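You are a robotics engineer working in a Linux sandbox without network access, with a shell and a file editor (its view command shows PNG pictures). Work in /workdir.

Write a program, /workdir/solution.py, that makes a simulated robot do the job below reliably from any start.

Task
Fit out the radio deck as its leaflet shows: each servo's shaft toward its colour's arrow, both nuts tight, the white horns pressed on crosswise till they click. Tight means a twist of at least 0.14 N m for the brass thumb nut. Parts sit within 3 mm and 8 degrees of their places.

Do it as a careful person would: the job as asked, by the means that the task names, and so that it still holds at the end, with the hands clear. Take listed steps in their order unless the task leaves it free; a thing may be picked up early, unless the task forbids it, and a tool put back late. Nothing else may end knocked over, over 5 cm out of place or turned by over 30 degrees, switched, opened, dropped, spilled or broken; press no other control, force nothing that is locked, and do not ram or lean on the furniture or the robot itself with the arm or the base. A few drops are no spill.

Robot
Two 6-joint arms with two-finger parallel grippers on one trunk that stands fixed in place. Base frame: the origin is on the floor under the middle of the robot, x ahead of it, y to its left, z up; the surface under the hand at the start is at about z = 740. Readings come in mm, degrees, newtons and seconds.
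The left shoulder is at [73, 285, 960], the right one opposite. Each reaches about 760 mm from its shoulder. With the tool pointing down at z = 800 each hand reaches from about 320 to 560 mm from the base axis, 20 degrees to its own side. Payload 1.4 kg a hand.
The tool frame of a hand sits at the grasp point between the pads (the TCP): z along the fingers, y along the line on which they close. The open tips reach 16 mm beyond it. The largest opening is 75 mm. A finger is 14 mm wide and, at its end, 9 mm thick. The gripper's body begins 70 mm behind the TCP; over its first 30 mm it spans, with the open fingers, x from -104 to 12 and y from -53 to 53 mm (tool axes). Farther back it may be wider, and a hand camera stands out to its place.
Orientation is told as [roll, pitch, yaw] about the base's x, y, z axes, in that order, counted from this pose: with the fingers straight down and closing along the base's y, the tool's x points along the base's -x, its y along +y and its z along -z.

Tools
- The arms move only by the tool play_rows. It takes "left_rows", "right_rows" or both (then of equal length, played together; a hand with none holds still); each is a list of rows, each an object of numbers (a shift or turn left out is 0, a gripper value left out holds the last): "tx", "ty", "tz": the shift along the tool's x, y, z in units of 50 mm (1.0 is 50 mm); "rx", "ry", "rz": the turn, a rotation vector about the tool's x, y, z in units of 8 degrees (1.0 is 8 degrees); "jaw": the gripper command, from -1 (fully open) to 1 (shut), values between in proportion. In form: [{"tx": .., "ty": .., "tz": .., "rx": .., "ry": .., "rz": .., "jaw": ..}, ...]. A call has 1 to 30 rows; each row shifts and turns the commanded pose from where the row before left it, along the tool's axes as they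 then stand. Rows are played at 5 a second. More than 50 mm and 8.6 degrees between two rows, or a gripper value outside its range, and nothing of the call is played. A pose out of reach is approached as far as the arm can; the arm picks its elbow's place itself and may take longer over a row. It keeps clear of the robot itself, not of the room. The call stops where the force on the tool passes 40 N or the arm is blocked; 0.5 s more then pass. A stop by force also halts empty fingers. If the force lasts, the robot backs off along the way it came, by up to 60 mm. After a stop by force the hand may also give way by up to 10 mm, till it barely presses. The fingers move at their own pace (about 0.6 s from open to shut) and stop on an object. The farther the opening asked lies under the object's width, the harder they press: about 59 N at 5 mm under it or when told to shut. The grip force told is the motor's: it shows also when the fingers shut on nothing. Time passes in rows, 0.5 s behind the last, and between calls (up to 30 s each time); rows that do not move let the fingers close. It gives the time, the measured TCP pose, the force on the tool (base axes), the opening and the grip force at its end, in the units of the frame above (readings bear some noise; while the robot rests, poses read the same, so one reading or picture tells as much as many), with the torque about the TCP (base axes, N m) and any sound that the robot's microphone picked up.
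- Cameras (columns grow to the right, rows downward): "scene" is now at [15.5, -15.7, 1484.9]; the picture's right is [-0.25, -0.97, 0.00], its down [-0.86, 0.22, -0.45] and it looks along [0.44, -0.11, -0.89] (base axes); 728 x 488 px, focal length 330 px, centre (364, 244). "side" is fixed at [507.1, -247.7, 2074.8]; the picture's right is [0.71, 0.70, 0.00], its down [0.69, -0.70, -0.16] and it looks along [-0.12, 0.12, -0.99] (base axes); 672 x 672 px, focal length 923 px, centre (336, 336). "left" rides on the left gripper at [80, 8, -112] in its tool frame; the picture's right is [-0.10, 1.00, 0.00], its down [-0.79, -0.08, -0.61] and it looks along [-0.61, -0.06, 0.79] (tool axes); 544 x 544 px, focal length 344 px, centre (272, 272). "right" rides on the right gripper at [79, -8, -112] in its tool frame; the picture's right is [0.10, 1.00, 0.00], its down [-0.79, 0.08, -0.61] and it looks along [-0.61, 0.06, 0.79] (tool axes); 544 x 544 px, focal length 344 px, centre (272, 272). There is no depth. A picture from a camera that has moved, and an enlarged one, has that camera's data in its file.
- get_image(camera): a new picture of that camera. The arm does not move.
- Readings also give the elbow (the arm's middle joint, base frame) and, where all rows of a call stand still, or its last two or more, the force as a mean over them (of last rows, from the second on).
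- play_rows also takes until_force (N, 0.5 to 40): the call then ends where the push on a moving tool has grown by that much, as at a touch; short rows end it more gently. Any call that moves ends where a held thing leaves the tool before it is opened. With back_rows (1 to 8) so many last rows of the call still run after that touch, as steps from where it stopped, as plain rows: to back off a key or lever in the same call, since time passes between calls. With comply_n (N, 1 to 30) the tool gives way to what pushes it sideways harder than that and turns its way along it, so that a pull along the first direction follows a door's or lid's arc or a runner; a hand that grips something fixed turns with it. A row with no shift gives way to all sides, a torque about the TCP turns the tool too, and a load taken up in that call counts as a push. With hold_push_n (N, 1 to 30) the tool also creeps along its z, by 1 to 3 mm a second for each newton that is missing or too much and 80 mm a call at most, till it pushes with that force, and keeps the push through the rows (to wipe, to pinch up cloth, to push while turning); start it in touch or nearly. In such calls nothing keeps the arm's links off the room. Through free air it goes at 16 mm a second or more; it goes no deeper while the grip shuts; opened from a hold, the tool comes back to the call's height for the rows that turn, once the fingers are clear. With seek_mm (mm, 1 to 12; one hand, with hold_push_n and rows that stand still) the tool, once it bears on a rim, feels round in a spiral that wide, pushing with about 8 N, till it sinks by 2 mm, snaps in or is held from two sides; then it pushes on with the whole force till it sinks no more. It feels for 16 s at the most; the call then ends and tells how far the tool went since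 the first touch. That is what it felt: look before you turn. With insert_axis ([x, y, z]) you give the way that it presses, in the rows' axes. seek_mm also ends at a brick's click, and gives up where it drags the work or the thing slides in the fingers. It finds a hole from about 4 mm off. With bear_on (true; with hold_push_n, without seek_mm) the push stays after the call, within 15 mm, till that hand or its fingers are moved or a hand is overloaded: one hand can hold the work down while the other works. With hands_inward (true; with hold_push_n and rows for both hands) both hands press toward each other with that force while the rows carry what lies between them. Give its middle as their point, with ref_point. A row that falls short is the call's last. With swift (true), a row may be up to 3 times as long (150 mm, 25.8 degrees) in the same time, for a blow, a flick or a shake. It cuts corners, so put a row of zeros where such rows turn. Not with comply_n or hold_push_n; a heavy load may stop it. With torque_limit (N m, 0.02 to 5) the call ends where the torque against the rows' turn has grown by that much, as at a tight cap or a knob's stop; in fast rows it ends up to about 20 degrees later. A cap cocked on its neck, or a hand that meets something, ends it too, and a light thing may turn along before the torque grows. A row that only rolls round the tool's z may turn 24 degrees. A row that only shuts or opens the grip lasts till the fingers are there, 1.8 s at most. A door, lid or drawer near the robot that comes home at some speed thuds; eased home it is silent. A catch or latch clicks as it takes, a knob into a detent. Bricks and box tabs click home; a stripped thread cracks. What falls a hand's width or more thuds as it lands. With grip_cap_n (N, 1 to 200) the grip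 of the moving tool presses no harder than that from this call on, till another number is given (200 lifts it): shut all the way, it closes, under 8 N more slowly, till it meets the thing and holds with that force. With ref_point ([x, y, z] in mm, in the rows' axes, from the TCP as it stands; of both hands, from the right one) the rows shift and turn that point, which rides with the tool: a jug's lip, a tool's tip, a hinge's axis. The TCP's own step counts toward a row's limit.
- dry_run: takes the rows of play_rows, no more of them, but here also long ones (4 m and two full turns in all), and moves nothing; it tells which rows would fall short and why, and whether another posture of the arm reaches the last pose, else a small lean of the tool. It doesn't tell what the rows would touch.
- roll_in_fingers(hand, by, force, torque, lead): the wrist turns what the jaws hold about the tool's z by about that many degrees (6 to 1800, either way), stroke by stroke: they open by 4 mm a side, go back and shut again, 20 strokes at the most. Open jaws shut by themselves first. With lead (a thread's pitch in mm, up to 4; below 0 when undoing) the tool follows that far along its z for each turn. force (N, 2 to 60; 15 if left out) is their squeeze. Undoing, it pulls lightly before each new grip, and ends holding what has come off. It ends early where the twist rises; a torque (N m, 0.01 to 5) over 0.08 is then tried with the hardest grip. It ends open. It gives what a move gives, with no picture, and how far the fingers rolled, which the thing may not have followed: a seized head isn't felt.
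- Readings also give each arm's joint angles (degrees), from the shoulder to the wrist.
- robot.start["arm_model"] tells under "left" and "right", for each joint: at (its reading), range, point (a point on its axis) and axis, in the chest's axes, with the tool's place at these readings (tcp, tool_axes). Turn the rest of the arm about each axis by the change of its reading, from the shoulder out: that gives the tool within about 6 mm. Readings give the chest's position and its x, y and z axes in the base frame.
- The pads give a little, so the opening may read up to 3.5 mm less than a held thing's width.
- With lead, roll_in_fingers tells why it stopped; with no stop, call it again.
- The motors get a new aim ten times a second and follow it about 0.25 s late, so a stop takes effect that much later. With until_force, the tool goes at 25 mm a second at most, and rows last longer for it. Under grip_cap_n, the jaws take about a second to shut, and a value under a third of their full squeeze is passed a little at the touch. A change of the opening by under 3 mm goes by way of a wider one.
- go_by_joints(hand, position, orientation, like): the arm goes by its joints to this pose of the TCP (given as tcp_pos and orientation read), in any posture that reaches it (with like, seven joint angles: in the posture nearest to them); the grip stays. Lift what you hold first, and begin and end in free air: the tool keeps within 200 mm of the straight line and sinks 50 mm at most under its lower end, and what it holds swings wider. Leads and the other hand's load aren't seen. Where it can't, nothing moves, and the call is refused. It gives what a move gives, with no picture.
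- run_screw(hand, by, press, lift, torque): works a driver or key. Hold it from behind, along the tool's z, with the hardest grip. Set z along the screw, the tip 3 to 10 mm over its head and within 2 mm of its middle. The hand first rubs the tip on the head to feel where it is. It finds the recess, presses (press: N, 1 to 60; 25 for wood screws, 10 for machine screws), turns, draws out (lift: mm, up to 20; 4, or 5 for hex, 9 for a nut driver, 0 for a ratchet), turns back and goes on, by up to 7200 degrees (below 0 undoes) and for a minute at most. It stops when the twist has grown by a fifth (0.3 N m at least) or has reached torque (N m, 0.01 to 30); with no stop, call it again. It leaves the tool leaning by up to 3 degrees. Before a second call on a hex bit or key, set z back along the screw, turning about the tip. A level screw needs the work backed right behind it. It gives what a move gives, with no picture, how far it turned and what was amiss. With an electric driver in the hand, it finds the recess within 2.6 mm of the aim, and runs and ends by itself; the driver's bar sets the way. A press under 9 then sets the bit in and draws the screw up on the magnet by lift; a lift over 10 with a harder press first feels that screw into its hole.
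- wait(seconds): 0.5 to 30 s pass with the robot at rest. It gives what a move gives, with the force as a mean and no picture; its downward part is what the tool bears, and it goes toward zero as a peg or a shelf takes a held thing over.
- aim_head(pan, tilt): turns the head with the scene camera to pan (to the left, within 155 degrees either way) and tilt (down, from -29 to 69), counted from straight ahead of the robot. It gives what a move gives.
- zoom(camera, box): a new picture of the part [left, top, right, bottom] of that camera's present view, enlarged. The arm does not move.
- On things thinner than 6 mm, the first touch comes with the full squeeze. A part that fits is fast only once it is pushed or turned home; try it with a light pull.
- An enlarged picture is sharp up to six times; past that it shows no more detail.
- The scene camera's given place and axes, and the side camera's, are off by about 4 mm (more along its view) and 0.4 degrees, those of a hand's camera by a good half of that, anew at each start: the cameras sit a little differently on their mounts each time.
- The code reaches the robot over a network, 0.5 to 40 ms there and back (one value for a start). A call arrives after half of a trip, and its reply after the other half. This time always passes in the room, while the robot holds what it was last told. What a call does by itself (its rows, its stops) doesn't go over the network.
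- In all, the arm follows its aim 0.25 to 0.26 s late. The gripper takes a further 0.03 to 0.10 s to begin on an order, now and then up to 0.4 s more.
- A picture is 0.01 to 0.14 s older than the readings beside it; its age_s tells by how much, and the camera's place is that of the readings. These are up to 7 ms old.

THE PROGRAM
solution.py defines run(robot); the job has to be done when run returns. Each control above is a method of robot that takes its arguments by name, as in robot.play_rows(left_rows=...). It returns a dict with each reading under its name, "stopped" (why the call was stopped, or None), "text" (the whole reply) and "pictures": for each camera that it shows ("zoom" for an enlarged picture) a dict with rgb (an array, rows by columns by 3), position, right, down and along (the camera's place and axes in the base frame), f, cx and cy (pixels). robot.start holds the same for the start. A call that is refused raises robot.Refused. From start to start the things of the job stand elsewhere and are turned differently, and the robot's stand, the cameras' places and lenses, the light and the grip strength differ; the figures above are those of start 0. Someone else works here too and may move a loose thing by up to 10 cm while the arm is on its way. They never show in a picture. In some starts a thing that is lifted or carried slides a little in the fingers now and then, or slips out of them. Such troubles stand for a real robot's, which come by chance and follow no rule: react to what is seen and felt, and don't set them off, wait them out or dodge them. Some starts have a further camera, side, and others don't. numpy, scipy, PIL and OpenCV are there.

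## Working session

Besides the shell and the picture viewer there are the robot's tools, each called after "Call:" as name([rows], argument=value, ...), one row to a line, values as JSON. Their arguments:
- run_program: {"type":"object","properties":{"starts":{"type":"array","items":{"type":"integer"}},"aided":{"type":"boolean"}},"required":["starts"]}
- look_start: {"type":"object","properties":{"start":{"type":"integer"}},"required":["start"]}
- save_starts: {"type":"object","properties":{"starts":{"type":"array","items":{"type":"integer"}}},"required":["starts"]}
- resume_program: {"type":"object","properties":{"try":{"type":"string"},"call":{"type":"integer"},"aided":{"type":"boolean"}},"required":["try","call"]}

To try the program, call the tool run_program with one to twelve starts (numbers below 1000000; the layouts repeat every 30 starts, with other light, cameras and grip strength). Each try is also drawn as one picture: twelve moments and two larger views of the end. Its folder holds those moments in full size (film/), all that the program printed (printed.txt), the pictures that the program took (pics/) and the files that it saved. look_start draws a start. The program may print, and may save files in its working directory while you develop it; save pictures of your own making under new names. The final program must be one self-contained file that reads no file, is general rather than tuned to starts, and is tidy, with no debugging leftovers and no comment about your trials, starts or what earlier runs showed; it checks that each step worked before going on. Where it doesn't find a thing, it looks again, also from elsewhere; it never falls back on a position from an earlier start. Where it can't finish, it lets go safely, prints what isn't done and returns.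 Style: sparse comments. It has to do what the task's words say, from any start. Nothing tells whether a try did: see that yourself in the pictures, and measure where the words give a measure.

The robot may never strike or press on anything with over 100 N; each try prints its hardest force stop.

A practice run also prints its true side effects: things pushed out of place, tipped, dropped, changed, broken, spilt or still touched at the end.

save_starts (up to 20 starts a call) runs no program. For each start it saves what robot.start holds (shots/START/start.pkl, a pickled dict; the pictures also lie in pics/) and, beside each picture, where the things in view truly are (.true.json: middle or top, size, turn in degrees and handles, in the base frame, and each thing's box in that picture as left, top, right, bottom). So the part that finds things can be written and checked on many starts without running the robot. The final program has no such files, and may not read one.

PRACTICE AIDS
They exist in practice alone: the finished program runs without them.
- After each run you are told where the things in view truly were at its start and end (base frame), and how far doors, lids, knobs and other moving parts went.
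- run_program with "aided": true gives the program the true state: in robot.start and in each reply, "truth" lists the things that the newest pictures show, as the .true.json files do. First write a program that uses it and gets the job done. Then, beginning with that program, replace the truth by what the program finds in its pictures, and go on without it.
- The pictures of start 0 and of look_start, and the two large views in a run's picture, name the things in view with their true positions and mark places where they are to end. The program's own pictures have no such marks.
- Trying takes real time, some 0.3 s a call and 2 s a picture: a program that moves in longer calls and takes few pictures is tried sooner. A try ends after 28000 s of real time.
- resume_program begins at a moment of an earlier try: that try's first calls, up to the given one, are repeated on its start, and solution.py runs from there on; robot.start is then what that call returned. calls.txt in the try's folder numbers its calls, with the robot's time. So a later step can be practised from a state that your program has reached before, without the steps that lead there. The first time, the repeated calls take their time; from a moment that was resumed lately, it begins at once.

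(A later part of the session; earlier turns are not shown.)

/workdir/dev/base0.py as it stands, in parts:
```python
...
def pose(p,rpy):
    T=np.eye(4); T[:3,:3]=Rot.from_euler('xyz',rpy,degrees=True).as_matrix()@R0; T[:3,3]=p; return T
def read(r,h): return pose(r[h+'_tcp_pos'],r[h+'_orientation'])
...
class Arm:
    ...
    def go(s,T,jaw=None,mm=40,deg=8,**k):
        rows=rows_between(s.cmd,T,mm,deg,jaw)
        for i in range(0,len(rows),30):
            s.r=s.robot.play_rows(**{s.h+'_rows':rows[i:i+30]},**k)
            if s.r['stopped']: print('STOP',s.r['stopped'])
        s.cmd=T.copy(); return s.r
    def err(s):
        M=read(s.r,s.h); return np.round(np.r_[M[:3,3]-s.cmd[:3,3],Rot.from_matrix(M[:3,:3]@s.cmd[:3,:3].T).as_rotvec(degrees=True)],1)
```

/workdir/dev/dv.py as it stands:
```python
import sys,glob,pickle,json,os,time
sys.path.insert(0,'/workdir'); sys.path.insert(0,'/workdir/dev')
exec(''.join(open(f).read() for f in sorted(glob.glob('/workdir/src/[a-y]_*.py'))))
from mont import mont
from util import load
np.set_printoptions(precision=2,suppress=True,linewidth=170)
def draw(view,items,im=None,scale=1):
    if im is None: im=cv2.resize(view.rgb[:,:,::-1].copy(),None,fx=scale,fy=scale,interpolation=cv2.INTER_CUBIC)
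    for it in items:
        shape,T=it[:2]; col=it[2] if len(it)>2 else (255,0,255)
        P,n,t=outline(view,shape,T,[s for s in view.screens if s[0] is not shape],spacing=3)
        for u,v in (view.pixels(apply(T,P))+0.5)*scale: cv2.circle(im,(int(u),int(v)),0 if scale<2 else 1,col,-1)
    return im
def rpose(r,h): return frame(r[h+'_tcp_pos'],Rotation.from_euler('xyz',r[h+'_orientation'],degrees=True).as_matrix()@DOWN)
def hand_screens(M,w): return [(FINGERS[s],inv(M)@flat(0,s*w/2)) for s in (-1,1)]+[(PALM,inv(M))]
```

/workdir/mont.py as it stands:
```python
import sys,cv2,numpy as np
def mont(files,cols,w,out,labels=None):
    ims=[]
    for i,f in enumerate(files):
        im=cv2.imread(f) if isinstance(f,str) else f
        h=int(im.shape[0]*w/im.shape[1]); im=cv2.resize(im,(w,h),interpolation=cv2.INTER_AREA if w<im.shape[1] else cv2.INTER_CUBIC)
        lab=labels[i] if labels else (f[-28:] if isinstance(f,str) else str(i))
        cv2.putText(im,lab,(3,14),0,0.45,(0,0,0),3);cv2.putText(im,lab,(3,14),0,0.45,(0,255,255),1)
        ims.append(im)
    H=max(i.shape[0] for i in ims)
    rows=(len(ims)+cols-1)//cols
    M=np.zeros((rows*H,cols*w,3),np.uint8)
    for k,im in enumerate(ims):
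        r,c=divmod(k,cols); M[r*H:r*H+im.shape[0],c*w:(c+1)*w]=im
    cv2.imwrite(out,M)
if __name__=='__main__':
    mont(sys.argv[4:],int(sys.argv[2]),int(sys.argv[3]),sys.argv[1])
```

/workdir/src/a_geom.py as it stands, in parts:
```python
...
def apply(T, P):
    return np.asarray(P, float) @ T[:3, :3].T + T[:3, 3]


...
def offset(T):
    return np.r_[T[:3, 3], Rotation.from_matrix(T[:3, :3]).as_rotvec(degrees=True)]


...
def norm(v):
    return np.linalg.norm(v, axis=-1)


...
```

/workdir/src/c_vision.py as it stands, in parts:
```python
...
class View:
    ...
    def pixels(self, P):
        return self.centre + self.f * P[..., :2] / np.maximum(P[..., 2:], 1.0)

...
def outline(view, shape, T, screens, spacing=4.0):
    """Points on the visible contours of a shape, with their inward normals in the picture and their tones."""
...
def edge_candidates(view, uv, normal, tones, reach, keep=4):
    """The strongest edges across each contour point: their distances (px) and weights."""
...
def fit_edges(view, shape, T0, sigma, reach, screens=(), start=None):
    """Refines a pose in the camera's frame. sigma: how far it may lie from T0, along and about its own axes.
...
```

```bash
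cd /workdir; cat > dev/e4.py <<'E'
def run(robot):
    R=Arm(robot,'right'); L=Arm(robot,'left'); log=[]
    c=robot.start['pictures']['right']; T0=read(robot.start,'right'); C=np.eye(4); C[:3,:3]=np.c_[c['right'],c['down'],c['along']]; C[:3,3]=c['position']; M=np.linalg.inv(T0)@C
    def zoom(name,P,w):
        Q=(np.linalg.inv(read(R.r,'right')@M)@np.r_[P,1])[:3]; u,v=np.clip(272+343.9*Q[:2]/Q[2],w/2,544-w/2)
        r=robot.zoom(camera='right',box=[u-w/2,v-w/2,u+w/2,v+w/2]); log.append((name,R.r,r['pictures']['zoom']))
    L.go(pose([300,330,1000],[0,0,0]))
    for name,P,w,views in (('receiver',[323,-331,752],170,((0,0,0),(0,0,50),(0,-15,-20))),('strap',[426,-360,747],260,((0,0,0),(0,-10,60),(0,0,30))),
         ('blue',[515,-293,752],170,((0,-10,0),(0,-20,40),(0,-5,-50))),('horn',[454,-200,745],130,((0,0,0),(0,0,50),(0,0,-60),(0,-25,20))),
         ('nut',[446,-140,745],110,((0,0,0),(0,0,80),(0,-25,20))),('green',[480,-37,765],180,((0,-15,30),(0,-10,70),(10,-15,-20),(10,-10,120))),
         ('deck',[325,-238,790],330,((0,0,0),(0,0,80),(0,0,-60),(0,-25,0))),('deck',[325,-140,780],330,((0,0,0),(0,0,90),(0,-20,0)))):
        for o in views:
            T=pose(P,o); T[:3,3]-=T[:3,2]*(75 if name=='deck' else 55)
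            U=T.copy(); U[2,3]=890; R.go(U); R.go(T); R.go(T); zoom(name,P,w)
            if np.abs(R.err()).max()>6: print(name,o,R.err()); R.cmd=read(R.r,'right')
        U=R.cmd.copy(); U[2,3]=890; R.go(U)
    R.go(pose([400,-330,900],[0,0,0]))
    for jaw in (-1,-0.3,0.2,0.5,0.8):
        R.go(R.cmd,jaw=jaw);R.go(R.cmd);R.go(R.cmd)
        r=robot.zoom(camera='right',box=[152,170,392,410]); log.append(('fingers',R.r,r['pictures']['zoom']))
    pickle.dump(log,open('log.pkl','wb'))
E
cat dev/base0.py dev/e4.py > solution.py
cat > dev/bundle.py <<'E'
from dv import *
def locate(shape,P):
    best=np.full(len(P),1e9); out=np.zeros((len(P),4))
    for k,s in enumerate(shape):
        if s.tone is None: continue
        a,b=s.edges[:,0],s.edges[:,1]; d=b-a
        t=np.clip(((P[:,None]-a)*d).sum(2)/(d*d).sum(1),0,1); dist=norm(P[:,None]-a-t[...,None]*d); j=dist.argmin(1); m=dist.min(1)<best
        ia=norm(a[:,None]-s.points).argmin(1); ib=norm(b[:,None]-s.points).argmin(1)
        out[m]=np.c_[np.full(len(P),k),ia[j],ib[j],t[np.arange(len(P)),j]][m]; best=np.minimum(best,dist.min(1))
    return out
def points(shape,loc):
    return np.array([shape[int(k)].points[int(a)]*(1-t)+shape[int(k)].points[int(b)]*t for k,a,b,t in loc])
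def bundle(make,par,obs,sig,psig=0.7,iters=4,reach=1.2):
    """obs: list of [view,T,T0,extra]; make(par,extra)->shape"""
    keys=list(par); x0=np.array([par[k] for k in keys],float); x=x0.copy()
    for it in range(iters):
        A=np.eye(len(x))/psig**2; b=-(x-x0)/psig**2; rs=[]; sc=[]; cache={}
        for o in obs:
            v,T,T0,ex=o
            if ex not in cache: cache[ex]=[make(dict(zip(keys,x+d)),ex) for d in np.r_[np.zeros((1,len(x))),np.eye(len(x))*0.01]]
            shapes=cache[ex]; sh=shapes[0]
            T,s,H=fit_edges(v,sh,T0,sig,reach,start=T); o[1]=T; sc.append(s)
            if s<0.4: continue
            P,n,tones=outline(v,sh,T,v.screens); Q=apply(T,P); uv=v.pixels(Q)
            R=max(3,int(reach*v.f/T[2,3])); wh,we=edge_candidates(v,uv,n,tones,R); like=we*np.exp(-.5*(wh/(R*0.6 if it<iters-1 else R*.4))**2); j=like.argmax(1); i=np.arange(len(P)); r=wh[i,j]; w=like[i,j]*40/len(P)/0.25
            g=np.c_[n*v.f,-((uv-v.centre)*n).sum(1)]/Q[:,2:]@T[:3,:3]; J=np.c_[g,np.radians(np.cross(P,g))]
            loc=locate(sh,P); P0=points(sh,loc); K=np.stack([((points(s_,loc)-P0)/0.01*g).sum(1) for s_ in shapes[1:]],1)
            Hp=J.T@(J*w[:,None])+np.diag(1/np.array(sig,float)**2); B=K.T@(J*w[:,None]); gp=J.T@(w*r)-offset(inv(T0)@T)/np.array(sig)**2
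            A+=K.T@(K*w[:,None])-B@np.linalg.solve(Hp,B.T); b+=K.T@(w*r)-B@np.linalg.solve(Hp,gp); rs.append(np.sqrt((w*r*r).sum()/w.sum()))
        x+=np.linalg.solve(A,b)
    print('rms px %.2f'%np.mean(rs),'scores',np.array(sc)); print(', '.join('%s=%.2f(%.2f)'%(k,a,e) for k,a,e in zip(keys,x,np.sqrt(np.diag(np.linalg.inv(A))))))
    return dict(zip(keys,x))
E
```

```text
(no output)
```

Call:
run_program(starts=[2,32])

```text
start 2: the program ran to its end; ended at 131 s after 138 calls; force stops 0; side effects: none; picture: runs/008_start2/film.png
truly, at the start (base frame, mm): plywood deck middle [325.0, -170.0, 781.0], turned -90.0 degrees; red servo middle [347.0, 59.0, 763.0], turned 114.0 degrees; yellow servo middle [338.0, 126.0, 763.0], turned -152.0 degrees; green servo middle [480.0, -37.0, 763.0], turned 160.0 degrees; blue radio battery middle [515.0, -293.0, 752.0], turned 71.0 degrees; grey receiver middle [323.0, -331.0, 752.0], turned -20.0 degrees; black clamp strap middle [426.0, -360.0, 747.0], turned 169.0 degrees; white servo horn middle [535.0, 92.0, 745.0], turned 16.0 degrees; white servo horn middle [454.0, -200.0, 745.0], turned 43.0 degrees; white servo horn middle [390.0, -20.0, 745.0], turned 162.0 degrees; brass thumb nut middle [246.0, -346.0, 745.0], turned -125.0 degrees; brass thumb nut middle [446.0, -140.0, 745.0], turned -19.0 degrees; red nose cone middle [350.0, 240.0, 871.0], turned -90.0 degrees; broken black propeller middle [350.0, 250.0, 843.0], turned -90.0 degrees; horn holder middle [540.0, -100.0, 748.0], turned -90.0 degrees; orange propeller middle [515.0, 230.0, 771.0], turned -90.0 degrees
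truly, at the end (base frame, mm): plywood deck middle [325.0, -170.0, 781.0], turned -90.0 degrees; red servo middle [347.0, 59.0, 763.0], turned 114.0 degrees; yellow servo middle [338.0, 126.0, 763.0], turned -152.0 degrees; green servo middle [480.0, -37.0, 763.0], turned 160.0 degrees; blue radio battery middle [515.0, -293.0, 752.0], turned 71.0 degrees; grey receiver middle [323.0, -331.0, 752.0], turned -20.0 degrees; black clamp strap middle [426.0, -360.0, 747.0], turned 169.0 degrees; white servo horn middle [535.0, 92.0, 745.0], turned 16.0 degrees; white servo horn middle [454.0, -200.0, 745.0], turned 43.0 degrees; white servo horn middle [390.0, -20.0, 745.0], turned 162.0 degrees; brass thumb nut middle [246.0, -346.0, 745.0], turned -125.0 degrees; brass thumb nut middle [446.0, -140.0, 745.0], turned -19.0 degrees; red nose cone middle [350.0, 240.0, 871.0], turned -90.0 degrees; broken black propeller middle [350.0, 250.0, 843.0], turned -90.0 degrees; horn holder middle [540.0, -100.0, 748.0], turned -90.0 degrees; radio deck leaflet middle [676.0, -169.0, 873.0], turned -89.0 degrees
strap (0, -10, 60) [ 5.8 20.9 19.9 -0.7 -0.7 -1.6]
strap (0, 0, 30) [ -4.8 -21.2 -17.2   0.8   0.4   1.5]
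green (10, -10, 120) [-12.2  -1.8 -33.5   0.9  -1.2 -45.6]
deck (0, 0, 0) [  3.8   1.2 -29.3   0.8  -1.    0.5]

start 32: the program ran to its end; ended at 131 s after 138 calls; force stops 0; side effects: none; picture: runs/008_start32/film.png
truly, at the start (base frame, mm): plywood deck middle [325.0, -170.0, 781.0], turned -90.0 degrees; red servo middle [347.0, 59.0, 763.0], turned 114.0 degrees; yellow servo middle [338.0, 126.0, 763.0], turned -152.0 degrees; green servo middle [480.0, -37.0, 763.0], turned 160.0 degrees; blue radio battery middle [515.0, -293.0, 752.0], turned 71.0 degrees; grey receiver middle [323.0, -331.0, 752.0], turned -20.0 degrees; black clamp strap middle [426.0, -360.0, 747.0], turned 169.0 degrees; white servo horn middle [535.0, 92.0, 745.0], turned 16.0 degrees; white servo horn middle [454.0, -200.0, 745.0], turned 43.0 degrees; white servo horn middle [390.0, -20.0, 745.0], turned 162.0 degrees; brass thumb nut middle [246.0, -346.0, 745.0], turned -125.0 degrees; brass thumb nut middle [446.0, -140.0, 745.0], turned -19.0 degrees; red nose cone middle [350.0, 240.0, 871.0], turned -90.0 degrees; broken black propeller middle [350.0, 250.0, 843.0], turned -90.0 degrees; horn holder middle [540.0, -100.0, 748.0], turned -90.0 degrees; orange propeller middle [515.0, 230.0, 771.0], turned -90.0 degrees
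truly, at the end (base frame, mm): plywood deck middle [325.0, -170.0, 781.0], turned -90.0 degrees; red servo middle [347.0, 59.0, 763.0], turned 114.0 degrees; yellow servo middle [338.0, 126.0, 763.0], turned -152.0 degrees; green servo middle [480.0, -37.0, 763.0], turned 160.0 degrees; blue radio battery middle [515.0, -293.0, 752.0], turned 71.0 degrees; grey receiver middle [323.0, -331.0, 752.0], turned -20.0 degrees; black clamp strap middle [426.0, -360.0, 747.0], turned 169.0 degrees; white servo horn middle [535.0, 92.0, 745.0], turned 16.0 degrees; white servo horn middle [454.0, -200.0, 745.0], turned 43.0 degrees; white servo horn middle [390.0, -20.0, 745.0], turned 162.0 degrees; brass thumb nut middle [246.0, -346.0, 745.0], turned -125.0 degrees; brass thumb nut middle [446.0, -140.0, 745.0], turned -19.0 degrees; red nose cone middle [350.0, 240.0, 871.0], turned -90.0 degrees; broken black propeller middle [350.0, 250.0, 843.0], turned -90.0 degrees; horn holder middle [540.0, -100.0, 748.0], turned -90.0 degrees; radio deck leaflet middle [676.0, -169.0, 873.0], turned -89.0 degrees
strap (0, -10, 60) [ 5.5 20.6 23.1 -1.1 -1.1 -1.5]
strap (0, 0, 30) [ -3.2 -20.9 -24.6   1.4   0.8   1.6]
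nut (0, 0, 80) [-1.8  0.7  6.1 -0.3  0.1 -0.6]
green (10, -10, 120) [ -9.   -3.3 -33.6   1.4  -1.4 -46.7]
deck (0, 0, 0) [ -1.9   2.9 -32.1   0.3  -0.4   0.5]
```

```bash
cd /workdir && ls -la . src dev runs && wc -l src/*.py dev/*.py
```

```text
.:
total 48
drwxr-xr-x  9 agent agent 4096 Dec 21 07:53 .
drwxr-xr-x 22 root  root  4096 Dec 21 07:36 ..
drwxr-xr-x  2 agent agent 4096 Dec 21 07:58 dev
-rw-r--r--  1 agent agent  826 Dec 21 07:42 mont.py
drwxr-xr-x  2 agent agent 4096 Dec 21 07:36 pics
drwxr-xr-x 12 agent agent 4096 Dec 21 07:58 runs
drwxr-xr-x 32 agent agent 4096 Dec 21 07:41 shots
-rw-r--r--  1 agent agent 3062 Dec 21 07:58 solution.py
drwxr-xr-x  2 agent agent 4096 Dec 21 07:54 src
drwxr-xr-x  3 agent agent 4096 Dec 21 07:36 start0
drwxr-xr-x  2 agent agent 4096 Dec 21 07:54 tmp

dev:
total 52
drwxr-xr-x 2 agent agent 4096 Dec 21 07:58 .
drwxr-xr-x 9 agent agent 4096 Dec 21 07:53 ..
-rw-r--r-- 1 agent agent 1375 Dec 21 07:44 base0.py
-rw-r--r-- 1 agent agent 2346 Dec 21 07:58 bundle.py
-rw-r--r-- 1 agent agent  968 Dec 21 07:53 dv.py
-rw-r--r-- 1 agent agent 1368 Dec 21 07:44 e1.py
-rw-r--r-- 1 agent agent 1230 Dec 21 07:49 e2.py
-rw-r--r-- 1 agent agent 1300 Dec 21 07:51 e3.py
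-rw-r--r-- 1 agent agent 1687 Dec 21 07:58 e4.py
-rw-r--r-- 1 agent agent 1119 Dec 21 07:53 t1.py
-rw-r--r-- 1 agent agent 1800 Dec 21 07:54 t2.py
-rw-r--r-- 1 agent agent 2097 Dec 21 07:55 t3.py
-rw-r--r-- 1 agent agent 1303 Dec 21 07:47 util.py

runs:
total 48
drwxr-xr-x 12 agent agent 4096 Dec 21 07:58 .
drwxr-xr-x  9 agent agent 4096 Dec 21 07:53 ..
drwxr-xr-x  4 agent agent 4096 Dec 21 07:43 003_start2
drwxr-xr-x  4 agent agent 4096 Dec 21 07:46 004_start2
drwxr-xr-x  4 agent agent 4096 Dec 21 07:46 004_start32
drwxr-xr-x  4 agent agent 4096 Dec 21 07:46 004_start62
drwxr-xr-x  4 agent agent 4096 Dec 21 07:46 004_start7
drwxr-xr-x  4 agent agent 4096 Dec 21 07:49 005_start2
drwxr-xr-x  4 agent agent 4096 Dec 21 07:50 006_start2
drwxr-xr-x  4 agent agent 4096 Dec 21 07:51 007_start2
drwxr-xr-x  4 agent agent 4096 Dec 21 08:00 008_start2
drwxr-xr-x  4 agent agent 4096 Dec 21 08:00 008_start32

src:
total 28
drwxr-xr-x 2 agent agent 4096 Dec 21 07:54 .
drwxr-xr-x 9 agent agent 4096 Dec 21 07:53 ..
-rw-r--r-- 1 agent agent 3514 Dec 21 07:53 a_geom.py
-rw-r--r-- 1 agent agent 3355 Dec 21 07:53 b_models.py
-rw-r--r-- 1 agent agent 6123 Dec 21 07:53 c_vision.py
-rw-r--r-- 1 agent agent 1824 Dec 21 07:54 d_kin.py
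  125 src/a_geom.py
   74 src/b_models.py
  125 src/c_vision.py
   38 src/d_kin.py
   26 dev/base0.py
   32 dev/bundle.py
   15 dev/dv.py
   22 dev/e1.py
   16 dev/e2.py
   20 dev/e3.py
   21 dev/e4.py
   18 dev/t1.py
   29 dev/t2.py
   37 dev/t3.py
   22 dev/util.py
  620 total
```

```bash
cd /workdir && cat src/a_geom.py src/b_models.py src/c_vision.py src/d_kin.py
```

```text
"""Fits out the radio deck: servos, receiver and battery, strap, thumb nuts, horns."""
import itertools

import cv2
import numpy as np
from scipy.optimize import least_squares
from scipy.spatial import ConvexHull
from scipy.spatial.transform import Rotation

TABLE = 740.0
DOWN = np.diag([-1.0, 1.0, -1.0])


# ---------------------------------------------------------------- poses

def frame(p=(0, 0, 0), R=np.eye(3)):
    T = np.eye(4)
    T[:3, :3], T[:3, 3] = R, p
    return T


def turn(axis, degrees):
    return cv2.Rodrigues(np.radians(degrees) * np.asarray(axis, float))[0]


def flat(x=0.0, y=0.0, z=0.0, yaw=0.0):
    return frame((x, y, z), turn((0, 0, 1), yaw))


def inv(T):
    return frame(-T[:3, :3].T @ T[:3, 3], T[:3, :3].T)


def apply(T, P):
    return np.asarray(P, float) @ T[:3, :3].T + T[:3, 3]


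def step(v):
    """The pose for a shift (mm) and a rotation vector (degrees)."""
    return frame(v[:3], turn(v[3:], 1))


def offset(T):
    return np.r_[T[:3, 3], Rotation.from_matrix(T[:3, :3]).as_rotvec(degrees=True)]


def shifted(T, d):
    return frame(T[:3, 3] + d, T[:3, :3])


def raised(T, dz):
    return shifted(T, (0, 0, dz))


def yaw_of(T):
    return np.degrees(np.arctan2(T[1, 0] - T[0, 1], T[0, 0] + T[1, 1]))


def tilt_of(T):
    return np.degrees(np.arccos(np.clip(abs(T[2, 2]), 0, 1)))


def wrap(a, period=360):
    return (a + period / 2) % period - period / 2


def norm(v):
    return np.linalg.norm(v, axis=-1)


# ---------------------------------------------------------------- shapes

class Solid:
    """A convex piece. tone: +1 lighter, -1 darker than its surroundings, 0 either, None unseen."""

    def __init__(self, points, colour=None, tone=0, mark=False):
        self.points = np.asarray(points, float)
        self.colour, self.tone, self.mark = colour, tone, mark
        hull = ConvexHull(self.points)
        eq = hull.equations
        self.planes = eq[np.unique(eq.round(4), axis=0, return_index=True)[1]]
        edges = []
        for i, corners in enumerate(hull.simplices):
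            for k, j in enumerate(hull.neighbors[i]):
                if j > i and eq[i, :3] @ eq[j, :3] < 0.9999:
                    a, b = self.points[np.delete(corners, k)]
                    edges.append([a, b, eq[i, :3], eq[j, :3]])
        self.edges = np.array(edges)
        self.middle = self.points.mean(0)

    def span(self, origin, rays, margin=0.0):
        """Where the rays enter and leave it, in multiples of their length."""
        n, d = self.planes[:, :3], self.planes[:, 3] - margin
        slope = rays @ n.T
        slope[np.abs(slope) < 1e-9] = 1e-9
        t = -(n @ origin + d) / slope
        return np.where(slope < 0, t, -np.inf).max(1), np.where(slope > 0, t, np.inf).min(1)

    def gap(self, P):
        return (P @ self.planes[:, :3].T + self.planes[:, 3]).max(-1)


def rect(w, h, x=0.0, y=0.0):
    return np.array([[-w, -h], [w, -h], [w, h], [-w, h]]) / 2 + (x, y)


def disc(r, x=0.0, y=0.0, n=20):
    a = np.arange(n) * 2 * np.pi / n
    return np.c_[x + r * np.cos(a), y + r * np.sin(a)]


def loft(*layers, **look):
    return Solid(np.vstack([np.c_[outline, np.full(len(outline), z)] for outline, z in layers]), **look)


def prism(outline, z0, z1, **look):
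    return loft((outline, z0), (outline, z1), **look)


def mark(outline, z, **look):
    return prism(outline, z, z + 0.04, mark=True, **look)


def mirrored(quarter):
    return np.vstack([np.multiply(quarter, s) for s in ((1, 1), (1, -1), (-1, 1), (-1, -1))])


SLOTS = {"green": (12.0, 1), "yellow": (-30.0, -1), "red": (-72.0, 1)}
BED_X, BED_Y, STUD_Y = 68.5, 19.0, 48.0
DECK_TOP, STUD_TOP = 40.0, 82.0


def deck_shape():
    top = DECK_TOP
    shape = [prism(rect(224, 130), 0, 8, colour="black", tone=None),
             prism(rect(210, 120), top - 4, top, colour="wood"),
             mark(rect(40, 18, BED_X, -BED_Y), top, colour="blue", tone=-1),
             mark(rect(40, 18, BED_X, BED_Y), top)]
    for colour, (x, side) in SLOTS.items():
        shape.append(mark(rect(21.2, 41.2, x), top, colour="dark", tone=-1))
        shape.append(mark([(x - 9, 30 * side), (x + 9, 30 * side), (x, 46 * side)], top, colour=colour))
    for side in (-1, 1):
        shape.append(loft((disc(3, BED_X, side * STUD_Y, 12), top), (disc(3, BED_X, side * STUD_Y, 12), STUD_TOP - 2),
                          (disc(1.8, BED_X, side * STUD_Y, 12), STUD_TOP), tone=None))
        for end in (-1, 1):
            x, y = BED_X + 26.2 * end, side * BED_Y
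            shape.append(prism(rect(3, 31, x, y), top, top + 6, colour="black", tone=None))
            for edge in (-1, 1):
                shape.append(prism(rect(12.5, 3, x - 7.7 * end, y + 14.2 * edge), top, top + 6, colour="black", tone=None))
    return shape


def servo_shape(colour):
    shape = [loft((rect(20, 40), 6.5), (rect(20, 40), 35), (rect(18, 38), 36), colour=colour),
             prism(rect(19.8, 39.8), 0.5, 6.5, colour="black", tone=-1),
             prism(disc(8, 0, 10), 36, 39, colour="black", tone=-1),
             loft((disc(2.9, 0, 10, 12), 39), (disc(2.9, 0, 10, 12), 43.5), (disc(1.3, 0, 10, 12), 46), tone=None),
             mark(rect(17, 17, 0, -9.4), 36, colour="white", tone=1),
             mark(rect(10.3, 5.5, 0, -13), 36.05, colour="black", tone=-1)]
    for end in (-1, 1):
        shape.append(prism(rect(18, 7, 0, 23.5 * end), 26, 28.5, colour=colour))
        shape += [mark(disc(2.3, x, 23.5 * end, 10), 28.9, colour="black", tone=-1) for x in (-5, 5)]
    return shape


def box_shape(colour):
    return [loft((rect(48, 24), 0.5), (rect(48, 24), 22.8), (rect(45.6, 21.6), 24), colour=colour),
            mark(rect(40, 18), 24, colour="white", tone=1)]


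def strap_shape():
    return [prism(mirrored([(8, 55), (5, 58)]), 0, 5, colour="black", tone=-1),
            prism(rect(16, 28), 5, 14, colour="black", tone=-1),
            *[mark(disc(3.3, 0, y, 12), 5, tone=None) for y in (-STUD_Y, STUD_Y)]]


def horn_shape():
    return [prism(mirrored([(0.6, 6.2), (16.4, 3.3), (17.6, 2.5), (18, 1.3)]), 6.5, 9.5, colour="white", tone=1),
            prism(disc(5.7), 0, 6.5, tone=None),
            mark(disc(1.8, n=10), 9.5, tone=-1)]


def nut_shape():
    return [loft((disc(10.1, n=24), 0), (disc(10.7, n=24), 0.8), (disc(10.7, n=24), 9.2), (disc(10.2, n=24), 10),
                 colour="brass"),
            mark(disc(4.9, n=14), 10, tone=0)]


def finger_shape(side):
    """In the tool's frame, with the pad at y = 0."""
    def piece(*layers):
        return Solid([(x, y * side, z) for z, x0, x1, y0, y1 in layers for x in (x0, x1) for y in (y0, y1)], tone=-1)
    knee = (-12, -32, 6, 0.3, 7.5)
    return [piece((16, -6, 6, 0, 2.6), knee), piece(knee, (-52, -68, 6, 2, 21))]


DECK = deck_shape()
FINGERS = {side: finger_shape(side) for side in (-1, 1)}
PALM = [prism(rect(108, 130, -46), -200, -53, tone=None)]


# ---------------------------------------------------------------- pictures

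class View:
    """One picture; pose is the camera's place in the room, screens are (shape, pose in the camera) in front."""

    def __init__(self, picture, pose=None, screens=()):
        self.rgb = picture["rgb"]
        self.f, self.centre = picture["f"], np.array([picture["cx"], picture["cy"]]) - 0.5
        self.size = np.array(self.rgb.shape[1::-1])
        axes = np.c_[picture["right"], picture["down"], picture["along"]]
        self.told = frame(picture["position"], Rotation.from_matrix(axes).as_matrix())
        self.pose = self.told if pose is None else pose
        self.screens = list(screens)
        self.smooth = cv2.GaussianBlur(np.sqrt(self.rgb.astype(np.float32) * 255), (0, 0), 0.7)

    def pixels(self, P):
        return self.centre + self.f * P[..., :2] / np.maximum(P[..., 2:], 1.0)

    def rays(self, uv):
        uv = np.asarray(uv, float)
        return np.concatenate([(uv - self.centre) / self.f, np.ones(uv.shape[:-1] + (1,))], -1)

    def ground(self, uv, z):
        d = self.rays(uv) @ self.pose[:3, :3].T
        return self.pose[:3, 3] + d * (z - self.pose[2, 3]) / np.minimum(d[..., 2:], -0.05)

    def inside(self, uv, border=2):
        return ((uv >= border) & (uv < self.size - 1 - border)).all(-1)


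def hidden(P, shape, T, margin):
    """Which of the camera-frame points P lie behind the shape at pose T."""
    eye, rays = inv(T)[:3, 3], P @ T[:3, :3]
    out = np.zeros(len(P), bool)
    for solid in shape:
        if not solid.mark and len(P):
            near, far = solid.span(eye, rays, margin)
            out |= (near < far) & (near < 0.999) & (far > 0)
    return out


def outline(view, shape, T, screens, spacing=4.0):
    """Points on the visible contours of a shape, with their inward normals in the picture and their tones."""
    eye = inv(T)[:3, 3]
    A, B, inner, tones = [], [], [], []
    for solid in shape:
        if solid.tone is not None:
            a, b, n1, n2 = solid.edges.transpose(1, 0, 2)
            rim = (((eye - a) * n1).sum(1) > 0) != (((eye - a) * n2).sum(1) > 0)
            A.append(a[rim]), B.append(b[rim])
            inner.append(np.tile(solid.middle, (rim.sum(), 1))), tones.append(np.full(rim.sum(), solid.tone))
    A, B, inner, tones = map(np.concatenate, (A, B, inner, tones))
    depth = np.maximum(np.minimum(apply(T, A)[:, 2], apply(T, B)[:, 2]), 80)
    length = norm(np.cross(B - A, A - eye)) / norm(A - eye) * view.f / depth
    count = np.where(length > 1.0, np.ceil(length / spacing), 0).astype(int)
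    i = np.repeat(np.arange(len(A)), count)
    t = (np.arange(len(i)) - np.repeat(np.cumsum(count) - count, count) + 0.5) / count[i]
    P = A[i] + t[:, None] * (B - A)[i]
    Q = apply(T, P)
    keep = view.inside(view.pixels(Q), 3) & (Q[:, 2] > 30)
    keep[keep] = ~hidden(Q[keep], shape, T, -0.15)
    for other, pose in screens:
        keep[keep] = ~hidden(Q[keep], other, pose, 0.7)
    i, P = i[keep], P[keep]
    uv = view.pixels(apply(T, P))
    along = view.pixels(apply(T, P + (B - A)[i] / norm(B - A)[i, None])) - uv
    normal = along[:, ::-1] * (1, -1) / norm(along)[:, None]
    toward = inner[i] - P
    inward = view.pixels(apply(T, P + toward / norm(toward)[:, None])) - uv
    normal *= np.where((normal * inward).sum(1) < 0, -1, 1)[:, None]
    return P, normal, tones[i]


def edge_candidates(view, uv, normal, tones, reach, keep=4):
    """The strongest edges across each contour point: their distances (px) and weights."""
    s = np.arange(-reach - 2, reach + 3, dtype=np.float32)
    line = uv[:, None] + s[:, None] * normal[:, None]
    profile = 0
    for k in (-1.2, 0, 1.2):
        at = (line + k * (normal[:, ::-1] * (1, -1))[:, None]).astype(np.float32)
        profile = profile + cv2.remap(view.smooth, at[..., 0], at[..., 1], cv2.INTER_LINEAR,
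                                      borderMode=cv2.BORDER_REPLICATE) / 3
    change = profile[:, 2:] - profile[:, :-2]
    g = norm(change)
    left, mid, right = g[:, :-2], g[:, 1:-1], g[:, 2:]
    peak = (mid >= left) & (mid > right) & (mid > 4) & (change.sum(2)[:, 1:-1] * tones[:, None] >= 0)
    where = s[2:-2] + 0.5 * (left - right) / np.minimum(left - 2 * mid + right, -1e-3)
    weight = np.where(peak, mid ** 2 / (mid ** 2 + 18.0 ** 2), 0)
    best = np.argsort(-weight, axis=1)[:, :keep]
    return np.take_along_axis(where, best, 1), np.take_along_axis(weight, best, 1)


def fit_edges(view, shape, T0, sigma, reach, screens=(), start=None):
    """Refines a pose in the camera's frame. sigma: how far it may lie from T0, along and about its own axes.

    Gives the pose, the share of its contour that was found, and what the picture tells of it (6 x 6)."""
    prior = np.diag(1 / np.asarray(sigma, float) ** 2)
    T = T0 if start is None else start
    screens = view.screens + list(screens)
    reach = max(3.0, reach * view.f / T[2, 3])
    while True:
        P, normal, tones = outline(view, shape, T, screens)
        if len(P) < 8:
            return T, 0.0, np.zeros((6, 6))
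        uv0 = view.pixels(apply(T, P))
        where, weight = edge_candidates(view, uv0, normal, tones, int(np.ceil(reach)))
        final = reach <= 3.0
        for width in np.geomspace(reach * 0.6, 0.7 if final else reach * 0.25, 5):
            Q = apply(T, P)
            uv = view.pixels(Q)
            d = where - ((uv - uv0) * normal).sum(1)[:, None]
            like = weight * np.exp(-0.5 * (d / width) ** 2)
            like /= like.sum(1, keepdims=True) + 0.15
            w = like.sum(1)
            r = (like * d).sum(1) / (w + 1e-9)
            g = np.c_[normal * view.f, -((uv - view.centre) * normal).sum(1)] / Q[:, 2:] @ T[:3, :3]
            J = np.c_[g, np.radians(np.cross(P, g))]
            w = w * min(1.0, 40 / len(P)) / max(0.5, 0.5 * width) ** 2
            H = J.T @ (J * w[:, None])
            T = T @ step(np.linalg.solve(H + prior, J.T @ (w * r) - prior @ offset(inv(T0) @ T)))
        if final:
            return T, float(((np.abs(d) < 1.3) & (weight > 0.1)).any(1).mean()), H
        reach = max(3.0, reach * 0.45)


# ---------------------------------------------------------------- arm geometry

BASE = {"right": np.array([60.0, -300.0, 960.0]), "left": np.array([60.0, 300.0, 960.0])}
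SHOULDER, UPPER, FORE, CRANK, WRIST = 20.0, 264.0, 252.3, 13.76, 73.9
TOOL = np.array([43.8, 0.0, 166.5])
LOWEST = np.array([-148, -88, 2, -88, -88, -118])
HIGHEST = np.array([148, 118, 175, 88, 88, 118])


def forward(hand, q):
    """The tool's pose for joint angles counted as on the right arm, the fifth from its middle."""
    a, b = np.radians([q[1], q[1] + q[2] - CRANK])
    plane = turn((0, 0, 1), q[0])
    wrist = plane @ turn((0, 1, 0), q[1] + q[2] + q[3] - 180)
    R = wrist @ turn((1, 0, 0), -q[4]) @ turn((0, 0, 1), -q[5]) @ DOWN
    reach = [SHOULDER + UPPER * np.sin(a) + FORE * np.sin(b), 0, UPPER * np.cos(a) + FORE * np.cos(b)]
    return frame(BASE[hand] + plane @ reach - WRIST * wrist[:, 2] + R @ TOOL, R)


def joints(hand, T):
    """Joint angles for one pose or a stack of poses."""
    R = T[..., :3, :3]
    w = T[..., :3, 3] - R @ TOOL - BASE[hand]
    q1 = np.arctan2(w[..., 1], w[..., 0])
    out = np.stack([np.cos(q1), np.sin(q1), 0 * q1], -1)
    side = np.stack([-np.sin(q1), np.cos(q1), 0 * q1], -1)
    z = R[..., 2]
    pitch = np.arctan2(-(z * out).sum(-1), -z[..., 2])
    q5 = -np.arcsin(np.clip((z * side).sum(-1), -1, 1))
    q6 = np.arctan2((R[..., 0] * side).sum(-1), (R[..., 1] * side).sum(-1))
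    r = (w * out).sum(-1) - SHOULDER + WRIST * np.sin(pitch)
    h = w[..., 2] + WRIST * np.cos(pitch)
    bend = np.arccos(np.clip((r * r + h * h - UPPER ** 2 - FORE ** 2) / (2 * UPPER * FORE), -1, 1))
    q2 = np.arctan2(r, h) - np.arctan2(FORE * np.sin(bend), UPPER + FORE * np.cos(bend))
    q3 = bend + np.radians(CRANK)
    return np.degrees(np.stack([q1, q2, q3, np.pi + pitch - q2 - q3, q5, q6], -1))
```

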